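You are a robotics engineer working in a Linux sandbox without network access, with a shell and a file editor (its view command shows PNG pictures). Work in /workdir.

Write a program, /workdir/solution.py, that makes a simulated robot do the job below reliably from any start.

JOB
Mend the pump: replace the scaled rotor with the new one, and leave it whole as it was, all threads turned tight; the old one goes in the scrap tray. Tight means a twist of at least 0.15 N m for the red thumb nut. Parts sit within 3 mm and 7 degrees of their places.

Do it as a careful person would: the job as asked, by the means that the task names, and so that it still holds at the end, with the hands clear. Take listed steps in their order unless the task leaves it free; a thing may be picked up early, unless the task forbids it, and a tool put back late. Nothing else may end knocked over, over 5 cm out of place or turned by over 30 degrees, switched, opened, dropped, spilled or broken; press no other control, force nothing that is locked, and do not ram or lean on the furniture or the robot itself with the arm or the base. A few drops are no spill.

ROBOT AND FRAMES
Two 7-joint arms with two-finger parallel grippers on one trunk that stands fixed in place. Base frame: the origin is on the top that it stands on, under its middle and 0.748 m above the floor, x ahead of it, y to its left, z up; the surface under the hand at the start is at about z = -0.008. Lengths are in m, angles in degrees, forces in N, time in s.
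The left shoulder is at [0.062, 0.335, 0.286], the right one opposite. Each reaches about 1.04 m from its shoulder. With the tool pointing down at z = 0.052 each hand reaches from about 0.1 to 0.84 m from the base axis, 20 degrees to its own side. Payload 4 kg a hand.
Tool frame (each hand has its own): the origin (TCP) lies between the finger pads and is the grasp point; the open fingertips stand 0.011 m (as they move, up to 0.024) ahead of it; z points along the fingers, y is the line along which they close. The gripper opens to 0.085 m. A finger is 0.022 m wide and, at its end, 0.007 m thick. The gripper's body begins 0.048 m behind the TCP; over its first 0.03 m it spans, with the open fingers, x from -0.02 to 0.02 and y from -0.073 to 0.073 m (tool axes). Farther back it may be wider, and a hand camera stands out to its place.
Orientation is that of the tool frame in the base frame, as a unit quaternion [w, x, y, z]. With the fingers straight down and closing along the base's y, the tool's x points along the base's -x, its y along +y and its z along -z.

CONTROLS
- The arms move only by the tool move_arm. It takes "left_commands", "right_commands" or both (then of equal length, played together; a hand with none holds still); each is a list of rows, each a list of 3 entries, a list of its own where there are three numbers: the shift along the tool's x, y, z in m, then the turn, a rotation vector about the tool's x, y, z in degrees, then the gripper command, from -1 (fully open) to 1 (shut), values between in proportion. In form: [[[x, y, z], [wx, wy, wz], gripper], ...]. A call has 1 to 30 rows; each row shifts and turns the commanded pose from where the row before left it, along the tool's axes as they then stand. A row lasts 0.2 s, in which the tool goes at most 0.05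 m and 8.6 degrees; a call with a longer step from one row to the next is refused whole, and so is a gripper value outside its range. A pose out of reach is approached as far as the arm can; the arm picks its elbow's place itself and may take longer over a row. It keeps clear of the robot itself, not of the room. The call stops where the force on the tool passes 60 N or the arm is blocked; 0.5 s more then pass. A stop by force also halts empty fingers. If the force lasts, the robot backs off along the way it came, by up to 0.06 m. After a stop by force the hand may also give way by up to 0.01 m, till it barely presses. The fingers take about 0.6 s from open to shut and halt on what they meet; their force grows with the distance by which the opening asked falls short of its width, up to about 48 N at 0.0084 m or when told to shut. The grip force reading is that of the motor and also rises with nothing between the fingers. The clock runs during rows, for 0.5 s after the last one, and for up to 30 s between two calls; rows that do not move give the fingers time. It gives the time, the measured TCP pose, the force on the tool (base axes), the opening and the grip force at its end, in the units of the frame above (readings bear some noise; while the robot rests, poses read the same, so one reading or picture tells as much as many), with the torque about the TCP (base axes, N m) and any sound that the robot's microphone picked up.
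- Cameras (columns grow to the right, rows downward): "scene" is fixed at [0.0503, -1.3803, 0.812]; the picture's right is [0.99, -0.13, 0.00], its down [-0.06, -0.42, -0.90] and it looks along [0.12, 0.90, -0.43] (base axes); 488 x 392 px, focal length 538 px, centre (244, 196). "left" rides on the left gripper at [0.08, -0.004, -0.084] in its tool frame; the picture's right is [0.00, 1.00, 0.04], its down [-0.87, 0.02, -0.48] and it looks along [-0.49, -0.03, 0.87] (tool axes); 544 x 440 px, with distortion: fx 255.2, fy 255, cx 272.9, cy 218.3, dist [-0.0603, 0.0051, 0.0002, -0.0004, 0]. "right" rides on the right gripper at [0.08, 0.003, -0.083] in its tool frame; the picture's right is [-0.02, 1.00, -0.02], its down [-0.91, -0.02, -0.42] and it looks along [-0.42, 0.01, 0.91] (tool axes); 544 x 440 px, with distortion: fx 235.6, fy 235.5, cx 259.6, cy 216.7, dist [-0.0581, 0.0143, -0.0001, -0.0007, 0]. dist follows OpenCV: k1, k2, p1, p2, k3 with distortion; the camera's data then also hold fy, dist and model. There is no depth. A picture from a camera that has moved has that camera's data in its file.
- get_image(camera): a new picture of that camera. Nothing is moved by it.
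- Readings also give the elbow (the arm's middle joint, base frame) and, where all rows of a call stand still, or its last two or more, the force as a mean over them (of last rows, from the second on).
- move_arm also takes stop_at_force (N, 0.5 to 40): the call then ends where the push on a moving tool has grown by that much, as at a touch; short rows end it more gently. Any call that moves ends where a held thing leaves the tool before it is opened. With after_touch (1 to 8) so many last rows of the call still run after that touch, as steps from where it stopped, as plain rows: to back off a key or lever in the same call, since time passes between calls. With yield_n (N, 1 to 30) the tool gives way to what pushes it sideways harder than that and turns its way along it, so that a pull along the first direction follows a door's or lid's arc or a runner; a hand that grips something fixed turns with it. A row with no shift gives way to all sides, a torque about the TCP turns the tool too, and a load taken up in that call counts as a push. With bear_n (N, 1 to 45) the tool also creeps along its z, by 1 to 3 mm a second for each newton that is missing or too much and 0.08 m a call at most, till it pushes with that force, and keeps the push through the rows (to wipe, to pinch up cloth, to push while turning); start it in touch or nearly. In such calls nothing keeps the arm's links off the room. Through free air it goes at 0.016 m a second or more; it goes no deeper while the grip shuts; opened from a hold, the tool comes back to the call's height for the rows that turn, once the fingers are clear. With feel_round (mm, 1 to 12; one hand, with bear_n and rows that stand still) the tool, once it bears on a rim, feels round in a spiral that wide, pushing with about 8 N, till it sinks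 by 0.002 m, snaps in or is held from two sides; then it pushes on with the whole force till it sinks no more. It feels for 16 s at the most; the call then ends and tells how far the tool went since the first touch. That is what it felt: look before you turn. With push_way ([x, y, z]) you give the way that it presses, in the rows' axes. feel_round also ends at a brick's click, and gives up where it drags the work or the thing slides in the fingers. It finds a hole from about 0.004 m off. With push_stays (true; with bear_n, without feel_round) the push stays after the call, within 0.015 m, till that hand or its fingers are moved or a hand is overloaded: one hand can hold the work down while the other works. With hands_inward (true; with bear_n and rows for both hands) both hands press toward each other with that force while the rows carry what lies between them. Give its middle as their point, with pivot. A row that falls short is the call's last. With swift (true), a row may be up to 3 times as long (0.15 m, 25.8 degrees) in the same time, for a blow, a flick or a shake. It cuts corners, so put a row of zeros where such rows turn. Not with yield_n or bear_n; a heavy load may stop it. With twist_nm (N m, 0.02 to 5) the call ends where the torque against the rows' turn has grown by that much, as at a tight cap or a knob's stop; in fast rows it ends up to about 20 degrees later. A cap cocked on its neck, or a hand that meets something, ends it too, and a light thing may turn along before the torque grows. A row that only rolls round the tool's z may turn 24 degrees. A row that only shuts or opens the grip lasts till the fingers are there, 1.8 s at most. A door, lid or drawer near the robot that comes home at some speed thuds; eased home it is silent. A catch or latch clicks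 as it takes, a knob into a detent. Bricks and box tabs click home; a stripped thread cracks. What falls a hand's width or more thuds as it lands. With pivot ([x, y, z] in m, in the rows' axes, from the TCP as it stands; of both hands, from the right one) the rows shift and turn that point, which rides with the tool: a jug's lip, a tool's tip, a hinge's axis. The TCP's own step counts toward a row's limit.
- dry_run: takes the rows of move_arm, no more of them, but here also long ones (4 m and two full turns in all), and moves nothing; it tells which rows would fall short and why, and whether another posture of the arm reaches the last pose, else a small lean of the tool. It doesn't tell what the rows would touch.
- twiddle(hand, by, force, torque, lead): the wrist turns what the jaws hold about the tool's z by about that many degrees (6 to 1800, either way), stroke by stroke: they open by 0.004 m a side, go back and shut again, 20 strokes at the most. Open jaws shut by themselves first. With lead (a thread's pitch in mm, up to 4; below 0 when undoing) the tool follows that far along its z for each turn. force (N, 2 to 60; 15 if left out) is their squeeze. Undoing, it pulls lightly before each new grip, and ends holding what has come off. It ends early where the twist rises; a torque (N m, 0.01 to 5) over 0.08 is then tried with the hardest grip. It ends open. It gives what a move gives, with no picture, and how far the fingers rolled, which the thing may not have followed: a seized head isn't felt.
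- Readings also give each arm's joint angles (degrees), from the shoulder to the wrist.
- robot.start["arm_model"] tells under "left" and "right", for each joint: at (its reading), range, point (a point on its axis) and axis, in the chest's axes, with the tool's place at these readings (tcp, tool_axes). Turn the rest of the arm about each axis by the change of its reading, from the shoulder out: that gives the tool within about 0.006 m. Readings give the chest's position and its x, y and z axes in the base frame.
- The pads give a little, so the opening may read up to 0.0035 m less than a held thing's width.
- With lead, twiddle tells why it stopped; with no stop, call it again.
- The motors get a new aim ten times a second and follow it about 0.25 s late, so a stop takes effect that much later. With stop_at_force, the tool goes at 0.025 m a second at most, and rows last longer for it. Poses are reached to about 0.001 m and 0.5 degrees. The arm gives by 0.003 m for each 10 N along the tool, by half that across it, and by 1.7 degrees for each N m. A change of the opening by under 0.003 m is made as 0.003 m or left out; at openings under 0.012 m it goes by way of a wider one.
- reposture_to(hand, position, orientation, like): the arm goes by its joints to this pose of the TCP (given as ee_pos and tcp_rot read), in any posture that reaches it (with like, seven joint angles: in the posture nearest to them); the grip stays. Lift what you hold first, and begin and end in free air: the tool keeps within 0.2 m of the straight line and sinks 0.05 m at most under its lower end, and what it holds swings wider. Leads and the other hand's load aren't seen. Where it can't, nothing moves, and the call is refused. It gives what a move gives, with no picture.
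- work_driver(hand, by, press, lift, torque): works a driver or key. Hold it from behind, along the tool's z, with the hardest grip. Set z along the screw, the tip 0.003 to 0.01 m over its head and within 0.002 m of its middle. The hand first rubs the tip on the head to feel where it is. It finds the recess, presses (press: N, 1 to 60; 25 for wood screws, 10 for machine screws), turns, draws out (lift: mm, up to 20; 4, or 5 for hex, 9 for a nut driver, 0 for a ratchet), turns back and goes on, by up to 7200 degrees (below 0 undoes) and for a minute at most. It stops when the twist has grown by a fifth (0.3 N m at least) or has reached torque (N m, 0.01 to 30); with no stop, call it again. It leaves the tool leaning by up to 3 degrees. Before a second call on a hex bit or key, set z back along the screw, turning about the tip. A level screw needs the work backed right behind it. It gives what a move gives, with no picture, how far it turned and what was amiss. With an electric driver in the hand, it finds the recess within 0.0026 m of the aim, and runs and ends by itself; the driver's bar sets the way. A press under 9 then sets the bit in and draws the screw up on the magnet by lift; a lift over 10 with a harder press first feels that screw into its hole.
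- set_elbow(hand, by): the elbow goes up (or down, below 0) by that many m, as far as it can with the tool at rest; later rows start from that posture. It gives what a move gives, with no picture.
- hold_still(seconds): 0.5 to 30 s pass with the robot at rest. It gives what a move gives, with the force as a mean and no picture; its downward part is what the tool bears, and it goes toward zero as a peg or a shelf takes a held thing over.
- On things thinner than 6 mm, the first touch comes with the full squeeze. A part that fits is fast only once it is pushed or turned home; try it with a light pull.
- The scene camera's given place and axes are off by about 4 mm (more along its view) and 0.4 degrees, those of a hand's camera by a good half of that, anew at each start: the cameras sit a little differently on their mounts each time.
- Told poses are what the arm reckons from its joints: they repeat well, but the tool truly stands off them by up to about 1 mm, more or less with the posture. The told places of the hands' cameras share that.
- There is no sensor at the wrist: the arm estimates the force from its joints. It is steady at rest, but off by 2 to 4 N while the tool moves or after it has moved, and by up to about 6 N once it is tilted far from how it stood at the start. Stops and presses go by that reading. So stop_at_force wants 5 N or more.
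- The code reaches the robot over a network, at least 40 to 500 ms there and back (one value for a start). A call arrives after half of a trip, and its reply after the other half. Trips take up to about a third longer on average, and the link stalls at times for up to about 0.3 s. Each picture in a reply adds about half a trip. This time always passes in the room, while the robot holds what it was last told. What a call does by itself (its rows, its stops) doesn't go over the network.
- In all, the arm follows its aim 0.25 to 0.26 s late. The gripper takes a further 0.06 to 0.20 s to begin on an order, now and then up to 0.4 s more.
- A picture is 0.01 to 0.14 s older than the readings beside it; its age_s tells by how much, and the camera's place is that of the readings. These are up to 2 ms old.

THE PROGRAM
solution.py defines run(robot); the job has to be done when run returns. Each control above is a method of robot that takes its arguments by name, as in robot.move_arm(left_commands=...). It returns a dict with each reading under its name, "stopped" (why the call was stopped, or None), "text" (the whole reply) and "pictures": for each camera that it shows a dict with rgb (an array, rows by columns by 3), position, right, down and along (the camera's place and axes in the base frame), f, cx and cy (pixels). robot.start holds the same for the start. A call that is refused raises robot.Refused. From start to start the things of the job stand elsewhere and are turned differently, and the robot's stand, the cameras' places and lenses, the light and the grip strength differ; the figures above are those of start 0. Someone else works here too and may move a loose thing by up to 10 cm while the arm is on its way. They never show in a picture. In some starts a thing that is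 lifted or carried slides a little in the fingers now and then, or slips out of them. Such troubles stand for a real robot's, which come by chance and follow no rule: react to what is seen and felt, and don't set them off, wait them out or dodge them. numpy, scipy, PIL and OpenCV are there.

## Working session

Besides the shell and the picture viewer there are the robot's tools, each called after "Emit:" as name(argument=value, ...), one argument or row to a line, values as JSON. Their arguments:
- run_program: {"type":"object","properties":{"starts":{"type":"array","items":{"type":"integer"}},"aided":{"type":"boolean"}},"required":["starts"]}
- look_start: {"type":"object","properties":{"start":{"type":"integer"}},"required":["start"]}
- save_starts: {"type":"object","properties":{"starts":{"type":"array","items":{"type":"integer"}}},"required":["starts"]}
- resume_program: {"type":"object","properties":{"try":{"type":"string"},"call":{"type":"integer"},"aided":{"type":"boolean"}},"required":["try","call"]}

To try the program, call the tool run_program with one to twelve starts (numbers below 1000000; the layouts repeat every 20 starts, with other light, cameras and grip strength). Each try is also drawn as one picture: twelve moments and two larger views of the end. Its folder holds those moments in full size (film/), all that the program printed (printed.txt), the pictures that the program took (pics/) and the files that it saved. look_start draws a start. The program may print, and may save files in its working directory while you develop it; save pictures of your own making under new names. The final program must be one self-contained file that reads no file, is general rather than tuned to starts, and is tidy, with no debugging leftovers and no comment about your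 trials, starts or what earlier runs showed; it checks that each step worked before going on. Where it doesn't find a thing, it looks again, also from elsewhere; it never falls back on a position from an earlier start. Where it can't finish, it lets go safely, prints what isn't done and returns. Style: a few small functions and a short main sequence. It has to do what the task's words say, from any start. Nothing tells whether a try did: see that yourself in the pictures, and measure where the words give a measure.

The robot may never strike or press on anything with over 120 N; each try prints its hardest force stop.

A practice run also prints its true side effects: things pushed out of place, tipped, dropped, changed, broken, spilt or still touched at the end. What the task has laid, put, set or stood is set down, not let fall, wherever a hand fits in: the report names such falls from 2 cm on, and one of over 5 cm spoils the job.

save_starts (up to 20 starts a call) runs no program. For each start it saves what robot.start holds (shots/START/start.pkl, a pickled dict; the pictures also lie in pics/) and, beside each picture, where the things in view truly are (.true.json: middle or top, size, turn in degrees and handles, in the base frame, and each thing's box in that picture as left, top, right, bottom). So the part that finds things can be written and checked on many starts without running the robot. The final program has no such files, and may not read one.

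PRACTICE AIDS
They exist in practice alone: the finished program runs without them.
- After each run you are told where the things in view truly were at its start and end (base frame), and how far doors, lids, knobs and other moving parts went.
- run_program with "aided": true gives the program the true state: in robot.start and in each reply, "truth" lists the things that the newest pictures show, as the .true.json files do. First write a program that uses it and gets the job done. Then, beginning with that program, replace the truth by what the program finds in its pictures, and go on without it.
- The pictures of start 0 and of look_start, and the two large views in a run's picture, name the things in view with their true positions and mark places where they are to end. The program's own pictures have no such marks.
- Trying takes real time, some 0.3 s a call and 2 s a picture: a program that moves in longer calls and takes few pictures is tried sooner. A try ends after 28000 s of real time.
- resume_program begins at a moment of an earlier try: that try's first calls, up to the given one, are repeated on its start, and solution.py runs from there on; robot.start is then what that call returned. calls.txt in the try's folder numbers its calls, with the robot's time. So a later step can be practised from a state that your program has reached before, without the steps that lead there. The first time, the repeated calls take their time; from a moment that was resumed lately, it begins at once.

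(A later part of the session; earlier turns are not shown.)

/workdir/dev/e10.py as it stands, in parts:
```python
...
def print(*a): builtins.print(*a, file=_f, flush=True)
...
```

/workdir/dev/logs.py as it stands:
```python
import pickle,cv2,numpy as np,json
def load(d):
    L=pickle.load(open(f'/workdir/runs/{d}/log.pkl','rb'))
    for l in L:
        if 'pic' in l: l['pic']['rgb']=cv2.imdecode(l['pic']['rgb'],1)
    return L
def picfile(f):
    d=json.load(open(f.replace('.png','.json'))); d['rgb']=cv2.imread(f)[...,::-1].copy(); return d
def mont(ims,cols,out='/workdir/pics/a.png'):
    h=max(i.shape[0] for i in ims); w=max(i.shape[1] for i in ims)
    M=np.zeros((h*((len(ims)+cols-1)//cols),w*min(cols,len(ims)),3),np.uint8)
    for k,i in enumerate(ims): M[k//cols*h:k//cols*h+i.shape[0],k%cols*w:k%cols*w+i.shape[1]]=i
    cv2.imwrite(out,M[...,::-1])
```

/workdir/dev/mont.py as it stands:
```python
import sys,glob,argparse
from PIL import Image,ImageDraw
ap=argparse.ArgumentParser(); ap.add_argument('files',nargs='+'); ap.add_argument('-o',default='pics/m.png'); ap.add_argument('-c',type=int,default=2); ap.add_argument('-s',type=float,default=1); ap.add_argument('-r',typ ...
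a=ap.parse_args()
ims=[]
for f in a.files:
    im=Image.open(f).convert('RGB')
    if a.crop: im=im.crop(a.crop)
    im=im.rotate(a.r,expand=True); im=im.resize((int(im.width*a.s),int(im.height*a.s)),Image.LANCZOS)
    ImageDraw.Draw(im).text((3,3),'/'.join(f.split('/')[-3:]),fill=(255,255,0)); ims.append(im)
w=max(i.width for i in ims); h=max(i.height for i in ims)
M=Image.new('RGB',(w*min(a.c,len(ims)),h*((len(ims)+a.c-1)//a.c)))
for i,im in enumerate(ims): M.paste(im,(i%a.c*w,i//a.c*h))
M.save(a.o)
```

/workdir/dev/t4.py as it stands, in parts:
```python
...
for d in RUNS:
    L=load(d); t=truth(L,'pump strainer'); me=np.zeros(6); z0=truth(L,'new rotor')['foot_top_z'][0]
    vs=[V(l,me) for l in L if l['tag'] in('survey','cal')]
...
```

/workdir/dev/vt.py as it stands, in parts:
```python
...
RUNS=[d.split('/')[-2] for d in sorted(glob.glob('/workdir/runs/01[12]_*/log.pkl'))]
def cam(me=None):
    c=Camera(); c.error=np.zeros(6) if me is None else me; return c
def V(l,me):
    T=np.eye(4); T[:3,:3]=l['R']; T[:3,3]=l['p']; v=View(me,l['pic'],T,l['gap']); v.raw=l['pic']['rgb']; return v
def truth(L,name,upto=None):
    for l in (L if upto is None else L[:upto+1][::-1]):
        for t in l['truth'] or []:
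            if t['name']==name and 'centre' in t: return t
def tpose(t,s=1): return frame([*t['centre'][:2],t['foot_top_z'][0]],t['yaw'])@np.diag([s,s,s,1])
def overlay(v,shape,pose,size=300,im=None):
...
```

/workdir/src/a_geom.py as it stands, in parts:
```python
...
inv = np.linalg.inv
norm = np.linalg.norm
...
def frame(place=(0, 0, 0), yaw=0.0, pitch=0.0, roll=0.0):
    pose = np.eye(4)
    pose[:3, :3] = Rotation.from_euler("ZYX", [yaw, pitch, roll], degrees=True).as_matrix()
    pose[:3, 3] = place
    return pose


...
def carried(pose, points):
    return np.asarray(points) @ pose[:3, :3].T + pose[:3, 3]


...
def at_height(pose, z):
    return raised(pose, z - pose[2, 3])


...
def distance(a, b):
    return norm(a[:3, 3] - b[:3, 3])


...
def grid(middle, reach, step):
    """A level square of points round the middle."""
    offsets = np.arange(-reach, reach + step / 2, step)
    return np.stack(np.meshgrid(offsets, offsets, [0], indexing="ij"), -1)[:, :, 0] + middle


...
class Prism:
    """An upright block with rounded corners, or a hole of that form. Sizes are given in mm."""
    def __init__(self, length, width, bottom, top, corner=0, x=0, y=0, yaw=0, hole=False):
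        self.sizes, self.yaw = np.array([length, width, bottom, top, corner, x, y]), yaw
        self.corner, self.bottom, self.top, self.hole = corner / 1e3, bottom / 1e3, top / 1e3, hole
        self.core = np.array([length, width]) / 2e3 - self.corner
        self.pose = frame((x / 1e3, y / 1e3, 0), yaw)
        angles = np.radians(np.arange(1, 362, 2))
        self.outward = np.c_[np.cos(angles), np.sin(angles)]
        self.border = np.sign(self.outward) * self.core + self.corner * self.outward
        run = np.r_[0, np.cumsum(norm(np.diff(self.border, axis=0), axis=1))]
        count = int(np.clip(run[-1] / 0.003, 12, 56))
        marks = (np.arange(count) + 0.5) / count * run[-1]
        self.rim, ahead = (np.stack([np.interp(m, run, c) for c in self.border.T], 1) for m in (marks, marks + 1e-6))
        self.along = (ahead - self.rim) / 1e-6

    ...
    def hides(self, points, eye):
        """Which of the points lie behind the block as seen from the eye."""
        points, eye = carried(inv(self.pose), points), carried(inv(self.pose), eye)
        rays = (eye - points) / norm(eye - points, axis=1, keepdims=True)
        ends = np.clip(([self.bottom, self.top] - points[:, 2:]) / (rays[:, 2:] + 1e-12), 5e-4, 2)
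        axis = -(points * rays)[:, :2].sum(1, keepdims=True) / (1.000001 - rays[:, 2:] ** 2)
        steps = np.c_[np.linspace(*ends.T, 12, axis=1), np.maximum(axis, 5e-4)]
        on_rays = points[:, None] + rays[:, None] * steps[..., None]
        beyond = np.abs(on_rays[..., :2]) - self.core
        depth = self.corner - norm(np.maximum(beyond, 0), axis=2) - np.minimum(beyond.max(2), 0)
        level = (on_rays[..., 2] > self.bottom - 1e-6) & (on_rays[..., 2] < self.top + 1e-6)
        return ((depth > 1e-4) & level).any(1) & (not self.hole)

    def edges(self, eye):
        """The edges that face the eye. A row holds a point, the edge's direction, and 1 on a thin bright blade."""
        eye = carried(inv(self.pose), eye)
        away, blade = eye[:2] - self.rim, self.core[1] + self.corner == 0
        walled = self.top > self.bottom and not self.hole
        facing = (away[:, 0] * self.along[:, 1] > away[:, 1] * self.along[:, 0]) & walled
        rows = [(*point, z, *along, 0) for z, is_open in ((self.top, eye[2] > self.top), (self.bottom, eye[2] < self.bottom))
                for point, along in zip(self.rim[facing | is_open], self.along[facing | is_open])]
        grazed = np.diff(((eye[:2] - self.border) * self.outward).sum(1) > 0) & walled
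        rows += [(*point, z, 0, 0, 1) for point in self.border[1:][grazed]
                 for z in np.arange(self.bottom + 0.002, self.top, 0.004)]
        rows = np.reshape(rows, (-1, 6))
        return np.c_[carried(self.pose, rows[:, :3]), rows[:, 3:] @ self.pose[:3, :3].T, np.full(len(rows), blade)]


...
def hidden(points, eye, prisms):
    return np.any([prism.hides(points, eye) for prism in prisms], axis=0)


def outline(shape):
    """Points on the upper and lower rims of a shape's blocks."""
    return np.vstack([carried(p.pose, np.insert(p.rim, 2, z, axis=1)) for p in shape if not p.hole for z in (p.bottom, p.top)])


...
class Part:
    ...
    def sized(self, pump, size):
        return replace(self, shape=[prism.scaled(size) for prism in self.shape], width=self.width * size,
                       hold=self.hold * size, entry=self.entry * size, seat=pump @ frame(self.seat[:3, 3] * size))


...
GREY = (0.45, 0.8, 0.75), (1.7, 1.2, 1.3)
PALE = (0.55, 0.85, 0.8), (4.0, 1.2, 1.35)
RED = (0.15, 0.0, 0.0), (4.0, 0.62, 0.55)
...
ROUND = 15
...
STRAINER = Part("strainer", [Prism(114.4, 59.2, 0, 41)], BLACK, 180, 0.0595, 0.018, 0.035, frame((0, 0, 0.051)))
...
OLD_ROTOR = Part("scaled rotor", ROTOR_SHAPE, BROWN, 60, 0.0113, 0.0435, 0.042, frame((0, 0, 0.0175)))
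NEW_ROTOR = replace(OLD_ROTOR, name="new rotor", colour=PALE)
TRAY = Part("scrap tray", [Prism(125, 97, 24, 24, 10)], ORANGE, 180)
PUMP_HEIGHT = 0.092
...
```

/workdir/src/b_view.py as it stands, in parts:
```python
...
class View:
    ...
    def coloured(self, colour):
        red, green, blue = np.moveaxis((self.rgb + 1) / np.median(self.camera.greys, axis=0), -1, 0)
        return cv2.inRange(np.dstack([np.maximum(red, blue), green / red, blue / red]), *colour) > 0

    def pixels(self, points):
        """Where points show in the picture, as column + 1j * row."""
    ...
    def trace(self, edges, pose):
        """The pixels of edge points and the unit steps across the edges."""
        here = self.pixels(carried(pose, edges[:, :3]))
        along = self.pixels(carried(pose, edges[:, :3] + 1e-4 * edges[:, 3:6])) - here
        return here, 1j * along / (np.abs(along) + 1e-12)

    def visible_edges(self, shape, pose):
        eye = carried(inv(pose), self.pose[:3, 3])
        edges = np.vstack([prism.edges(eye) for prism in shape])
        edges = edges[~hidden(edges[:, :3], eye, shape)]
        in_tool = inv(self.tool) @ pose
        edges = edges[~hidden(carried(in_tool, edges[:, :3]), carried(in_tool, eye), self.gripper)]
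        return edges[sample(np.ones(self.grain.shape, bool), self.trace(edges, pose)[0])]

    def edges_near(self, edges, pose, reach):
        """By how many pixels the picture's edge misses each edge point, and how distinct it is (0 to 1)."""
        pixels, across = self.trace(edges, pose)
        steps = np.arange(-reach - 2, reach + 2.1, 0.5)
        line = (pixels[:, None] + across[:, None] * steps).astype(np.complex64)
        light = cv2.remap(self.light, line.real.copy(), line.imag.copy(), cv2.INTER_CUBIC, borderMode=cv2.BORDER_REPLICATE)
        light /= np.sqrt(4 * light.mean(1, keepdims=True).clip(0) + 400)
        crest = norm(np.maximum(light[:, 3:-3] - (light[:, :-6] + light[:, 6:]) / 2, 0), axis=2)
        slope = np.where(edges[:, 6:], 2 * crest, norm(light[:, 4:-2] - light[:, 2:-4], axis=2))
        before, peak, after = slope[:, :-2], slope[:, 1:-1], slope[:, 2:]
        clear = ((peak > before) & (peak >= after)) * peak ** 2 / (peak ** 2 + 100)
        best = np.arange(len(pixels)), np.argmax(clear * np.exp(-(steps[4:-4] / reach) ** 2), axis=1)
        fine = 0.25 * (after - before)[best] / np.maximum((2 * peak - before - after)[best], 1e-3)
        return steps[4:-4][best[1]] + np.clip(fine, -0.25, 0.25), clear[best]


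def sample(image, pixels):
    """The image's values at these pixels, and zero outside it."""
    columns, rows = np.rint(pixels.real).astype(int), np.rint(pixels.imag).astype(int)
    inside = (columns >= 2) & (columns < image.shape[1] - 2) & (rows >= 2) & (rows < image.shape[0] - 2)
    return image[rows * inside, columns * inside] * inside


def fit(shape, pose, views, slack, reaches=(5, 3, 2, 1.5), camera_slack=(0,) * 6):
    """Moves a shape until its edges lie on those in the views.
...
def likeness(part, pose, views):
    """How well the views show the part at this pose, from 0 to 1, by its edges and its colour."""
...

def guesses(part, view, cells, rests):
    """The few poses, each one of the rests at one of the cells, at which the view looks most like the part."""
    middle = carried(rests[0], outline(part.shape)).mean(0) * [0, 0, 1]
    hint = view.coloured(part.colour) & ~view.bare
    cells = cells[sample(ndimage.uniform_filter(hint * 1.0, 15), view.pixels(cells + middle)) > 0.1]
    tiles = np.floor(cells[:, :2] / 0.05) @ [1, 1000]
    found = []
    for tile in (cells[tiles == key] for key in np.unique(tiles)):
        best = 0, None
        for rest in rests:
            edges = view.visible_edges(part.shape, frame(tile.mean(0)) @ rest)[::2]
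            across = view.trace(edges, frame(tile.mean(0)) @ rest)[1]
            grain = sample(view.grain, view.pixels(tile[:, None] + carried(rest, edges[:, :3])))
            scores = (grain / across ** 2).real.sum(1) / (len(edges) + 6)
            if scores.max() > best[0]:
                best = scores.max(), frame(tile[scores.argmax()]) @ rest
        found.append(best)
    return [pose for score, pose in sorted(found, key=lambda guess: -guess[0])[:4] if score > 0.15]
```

```bash
cd /workdir && python - <<'E'
s=open('src/a_geom.py').read()
s=s.replace('''    pose[:3, :3] = Rotation.from_euler("ZYX", [yaw, pitch, roll], degrees=True).as_matrix()
''','''    if yaw or pitch or roll:
        pose[:3, :3] = Rotation.from_euler("ZYX", [yaw, pitch, roll], degrees=True).as_matrix()
''')
a=s.index("        rows = [(*point, z, *along, 0)"); b=s.index("        return np.c_[carried(self.pose, rows")
s=s[:a]+'''        rows = [np.insert(np.c_[self.rim, self.along], [2, 4], [z, 0], axis=1)[facing | is_open]
                for z, is_open in ((self.top, eye[2] > self.top), (self.bottom, eye[2] < self.bottom))]
        grazed = np.diff(((eye[:2] - self.border) * self.outward).sum(1) > 0) & walled
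        rows = np.vstack(rows + [(*point, z, 0, 0, 1) for point in self.border[1:][grazed]
                                 for z in np.arange(self.bottom + 0.002, self.top, 0.004)])
'''+s[b:]
open('src/a_geom.py','w').write(s)
s=open('src/b_view.py').read()
a=s.index("    def visible_edges"); b=s.index("    def edges_near")
s=s[:a]+'''    def facing_edges(self, shape, pose):
        eye = carried(inv(pose), self.pose[:3, 3])
        edges = np.vstack([prism.edges(eye) for prism in shape])
        return edges[~hidden(edges[:, :3], eye, shape)]

    def visible_edges(self, shape, pose):
        edges = self.facing_edges(shape, pose)
        return edges[self.shows(carried(pose, edges[:, :3]))]

    def shows(self, points):
        """Which points lie in the picture and not behind the gripper."""
        behind = hidden(carried(inv(self.tool), points), carried(inv(self.tool), self.pose[:3, 3]), self.gripper)
        return sample(np.ones(self.grain.shape, bool), self.pixels(points)) & ~behind

'''+s[b:]
s=s[:s.index('def guesses')]+'''def guesses(part, view, cells, rests):
    """The few poses, each one of the rests at one of the cells, at which the view looks most like the part."""
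    middle = carried(rests[0], outline(part.shape)).mean(0) * [0, 0, 1]
    hint = ndimage.uniform_filter(1.0 * (view.coloured(part.colour) & ~view.bare), 13)
    cells = cells[sample(hint, view.pixels(cells + middle)) > 0.15]
    cells = cells[view.shows(cells + middle)]
    tiles = np.floor(cells[:, :2] / 0.08) @ [1, 1000]
    found = []
    for tile in (cells[tiles == key] for key in np.unique(tiles)):
        scores = []
        for rest in rests:
            edges = view.facing_edges(part.shape, frame(tile.mean(0)) @ rest)[::2]
            across = view.trace(edges, frame(tile.mean(0)) @ rest)[1]
            grain = sample(view.grain, view.pixels(tile[:, None] + carried(rest, edges[:, :3])))
            scores.append((grain / across ** 2).real.mean(1))
        rest, cell = np.unravel_index(np.argmax(scores), np.shape(scores))
        found.append((np.max(scores), frame(tile[cell]) @ rests[rest]))
    return [pose for score, pose in sorted(found, key=lambda guess: -guess[0])[:3] if score > 0.15]
'''
open('src/b_view.py','w').write(s)
s=open('src/a_geom.py').read()
s=s.replace("return np.any([prism.hides(points, eye) for prism in prisms], axis=0)","return np.any([prism.hides(points, eye) for prism in prisms if not (prism.hole or prism.blade)], axis=0)")
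s=s.replace("return ((depth > 1e-4) & level).any(1) & (not self.hole)","return ((depth > 1e-4) & level).any(1)")
s=s.replace("        away, blade = eye[:2] - self.rim, self.core[1] + self.corner == 0\n        walled = self.top > self.bottom and not self.hole\n","        away, walled = eye[:2] - self.rim, self.top > self.bottom and not self.hole\n").replace("np.full(len(rows), blade)","np.full(len(rows), self.blade)")
s=s.replace("self.sizes, self.yaw = np.array([length, width, bottom, top, corner, x, y]), yaw","self.sizes, self.yaw, self.blade = np.array([length, width, bottom, top, corner, x, y]), yaw, width == 0")
s=s.replace("PALE = (0.55, 0.85, 0.8)","PALE = (0.7, 0.85, 0.8)")
open('src/a_geom.py','w').write(s)
E
cat > src/c_map.py <<'E'


def spot_strainer(views):
    """The strainer's pose, grown to the pump's size, if at least two views agree on it."""
    lid = replace(STRAINER, shape=[Prism(112, 58, 41, 41)])
    cells = grid((0.42, 0, 0.045), 0.42, 0.005).reshape(-1, 3)
    cells = cells[sum(sample(view.bare, view.pixels(cells + [0, 0, 0.02])) for view in views) < 2]
    rests = [frame(yaw=yaw) for yaw in range(0, 180, 6)]
    best, found = 0.42, None
    for guess in [guess for view in views[-2:] for guess in guesses(lid, view, cells, rests)]:
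        pose = fit(STRAINER.shape, guess, views, (0.01, 0.01, 0.008, 0, 0, 5, 0.05), (8, 5, 3, 2))
        scores = [likeness(STRAINER, fit(STRAINER.shape, pose, [view], (0.002, 0.002, 0.002, 0, 0, 0, 0)), [view]) for view in views]
        if sorted(scores)[-2] > best and 0.8 < norm(pose[:, 0]) < 1.2 and abs(pose[2, 3] - 0.045) < 0.03:
            best, found = sorted(scores)[-2], pose
    return found


# ---------------------------------------------------------------- the table and the room on it

class Table:
    """Knows how high things stand on the table, and so where there is room for the hand and for parts."""

    CELL = 0.005
    LEVELS = np.arange(0, 0.13, 0.02)

    def __init__(self, pump, posts, views):
        self.pump, self.z, self.parts = pump, pump[2, 3], []
        self.cells = grid((0.4, 0, self.z), 0.6, self.CELL)
        self.votes = np.zeros((len(self.LEVELS), *self.cells.shape[:2]))
        self.posts = posts
        for view in views:
            self.add(view)

    def add(self, view):
        """Wherever a view shows bare table, nothing stands in its line of sight."""
        self.votes += [sample(view.bare, view.pixels(self.cells + [0, 0, level])) for level in self.LEVELS]

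    def index(self, points):
        places = np.rint((points[..., :2] - self.cells[0, 0, :2]) / self.CELL).astype(int)
        return tuple(np.moveaxis(places.clip(0, len(self.cells) - 1), -1, 0))

    def taken(self, leaving_out=None):
        """For each level, the cells in which something stands or may stand."""
        taken = np.logical_and.accumulate(self.votes < 2)
        for post in self.posts:
            taken |= norm(self.cells[..., :2] - post, axis=2) < 0.055
        for part in self.parts:
            if part is not leaving_out and part.pose is not None:
                points = carried(part.pose, outline(part.shape))
                hull = cv2.convexHull(np.int32(np.c_[self.index(points)[::-1]]))
                taken[self.LEVELS < points[:, 2].max() - self.z] |= cv2.fillConvexPoly(np.zeros(taken.shape[1:]), hull, 1) > 0
        return taken

    def open_cells(self, middle, reach, step):
        """The points round the middle at which nothing tall stands."""
        cells = grid((*middle[:2], self.z), reach, step)
        return cells[~ndimage.binary_erosion(self.taken()[-1], iterations=4, border_value=1)[self.index(cells)]]

    def crowding(self, poses, balls, leaving_out):
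        """By how much balls (x, y, z, radius) that ride with each pose come too near to things."""
        room = np.array([ndimage.distance_transform_edt(~level) - ndimage.distance_transform_edt(level)
                         for level in self.taken(leaving_out)]) * self.CELL
        middles = np.swapaxes(poses[..., :3, :3] @ balls[:, :3].T + poses[..., :3, 3:], -1, -2)
        levels = np.digitize(middles[..., 2] - balls[:, 3] / 2 - self.z, self.LEVELS[1:])
        return (balls[:, 3] + 0.025 - room[(levels, *self.index(middles))]).clip(0)

    def beyond_known(self, points):
        """How far points lie outside the things that are known to stand on the table."""
        things = [*self.posts, *(part.pose[:2, 3] for part in self.parts if part.pose is not None), self.pump[:2, 3]]
        hull = cv2.convexHull(np.float32(things))
        return np.array([max(0, -cv2.pointPolygonTest(hull, tuple(point[:2]), True)) for point in points])


def locate(part, views, table, middle, reach):
    """Where the part stands within reach of the middle, or None."""
    cells = table.open_cells(middle, reach, 0.0025 if part.symmetry < 180 else 0.004)
    rests = [frame(yaw=yaw) for yaw in range(0, part.symmetry, {ROUND: ROUND, 60: 10, 180: 6}[part.symmetry])]
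    found = [fit(part.shape, guess, views, (0.004, 0.004, 0.0005, 0, 0, 6 * (part.symmetry != ROUND), 0))
             for view in views for guess in guesses(part, view, cells, rests)]
    others = [other.pose for other in table.parts if other is not part and other.pose is not None]
    found = [pose for pose in found if all(distance(pose, other) > 0.015 for other in others)]
    scores = [likeness(part, pose, views) for pose in found]
    locate.all = list(zip(scores, found))
    return found[np.argmax(scores)] if max(scores, default=0) > 0.25 else None
E
cat > dev/t5.py <<'E'
from vt import *
import time
CAL=pickle.load(open('cal.pkl','rb')); ims=[]
for d in RUNS[int(sys.argv[1])::2]:
    L=load(d); t=truth(L,'pump strainer'); c=cam(); z0=truth(L,'new rotor')['foot_top_z'][0]; s=t['size'][0]/.115
    vs=[V(l,c) for l in L if l['tag'] in('survey','cal')]; t0=time.time()
    p=find_pump(vs[:3]) if 0 else spot_strainer(vs[:3]); o=[d[4:],'%.0fs'%(time.time()-t0)]
    o+=['NONE'] if p is None else [((p-tpose(t))[:3,3]*1e3).round()]
    if d in CAL: c.error=CAL[d][0]
    tb=Table(at_height(tpose(t),z0),[(0,0),(.06,.33),(.06,-.33)],vs)
    im=cv2.applyColorMap((tb.taken().sum(0)*36).astype(np.uint8),cv2.COLORMAP_VIRIDIS)
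    for part,name in((NEW_ROTOR.sized(frame(),s),'new rotor'),(TRAY,'scrap tray')):
        t=tpose(truth(L,name)); t0=time.time(); locate(part,vs,tb,(.4,0),.5)
        o+=[name[-5:],'%.0fs'%(time.time()-t0),'good %.2f'%max([0]+[a for a,q in locate.all if distance(q,t)<.012]),'bad %.2f'%max([0]+[a for a,q in locate.all if distance(q,t)>.012])]
        cv2.circle(im,tuple(map(int,tb.index(t[:3,3])[::-1])),1,(255,0,0),-1)
    ims.append(im[::-1,::-1])
    print(*o,flush=True)
mont(ims,6,f'/tmp/m{sys.argv[1]}.png')
E
cd dev; export OMP_NUM_THREADS=1; (timeout 550 python t5.py 0 >/tmp/0.txt 2>&1 & timeout 550 python t5.py 1; wait; cat /tmp/0.txt); cd ..; python dev/mont.py /tmp/m0.png /tmp/m1.png -c 1 -o pics/a.png
```

```text
start1 2s NONE rotor 7s good 0.34 bad 0.06  tray 2s good 0.65 bad 0.39
start3 2s NONE rotor 5s good 0.30 bad 0.16  tray 2s good 0.50 bad 0.35
start5 2s [  3.  -1. -11.] rotor 5s good 0.45 bad 0.12  tray 2s good 0.00 bad 0.08
start7 2s [0. 2. 1.] rotor 7s good 0.43 bad 0.10  tray 3s good 0.75 bad 0.54
start9 2s [3. 2. 1.] rotor 6s good 0.44 bad 0.10  tray 2s good 0.62 bad 0.40
start12 2s [-1.  2. -3.] rotor 9s good 0.13 bad 0.08  tray 3s good 0.55 bad 0.28
start14 2s [-3. -1.  3.] rotor 8s good 0.38 bad 0.08  tray 3s good 0.78 bad 0.47
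start16 2s [-1. -1.  3.] rotor 12s good 0.27 bad 0.07  tray 3s good 0.61 bad 0.47
start18 2s [ 0.  1. -4.] rotor 9s good 0.35 bad 0.16  tray 3s good 0.51 bad 0.13
start21 2s [ 0. -2. -1.] rotor 11s good 0.21 bad 0.19  tray 3s good 0.60 bad 0.46
start51 2s [ 1. -1. -7.] rotor 6s good 0.40 bad 0.11  tray 3s good 0.74 bad 0.52
start0 2s [-0.  0. -0.] rotor 6s good 0.30 bad 0.07  tray 2s good 0.61 bad 0.30
start2 2s [ 3. -4. -2.] rotor 6s good 0.00 bad 0.23  tray 2s good 0.73 bad 0.43
start4 2s [-4. -4.  1.] rotor 5s good 0.42 bad 0.14  tray 2s good 0.62 bad 0.40
start6 3s [ 1. -2.  2.] rotor 6s good 0.41 bad 0.10  tray 2s good 0.80 bad 0.25
start8 2s [ 2. -1. -5.] rotor 6s good 0.38 bad 0.11  tray 2s good 0.70 bad 0.42
start10 2s [ 2. -2. -8.] rotor 6s good 0.39 bad 0.08  tray 3s good 0.64 bad 0.36
start13 2s [-7. -1. 18.] rotor 8s good 0.38 bad 0.13  tray 3s good 0.63 bad 0.28
start15 2s [ 0. -3. -1.] rotor 8s good 0.39 bad 0.13  tray 2s good 0.62 bad 0.39
start17 2s [-1. -1. -3.] rotor 10s good 0.24 bad 0.11  tray 2s good 0.00 bad 0.39
start19 2s [-1.  1. -0.] rotor 8s good 0.32 bad 0.12  tray 3s good 0.70 bad 0.43
start29 2s [-5. -2.  9.] rotor 7s good 0.37 bad 0.13  tray 3s good 0.65 bad 0.39
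```

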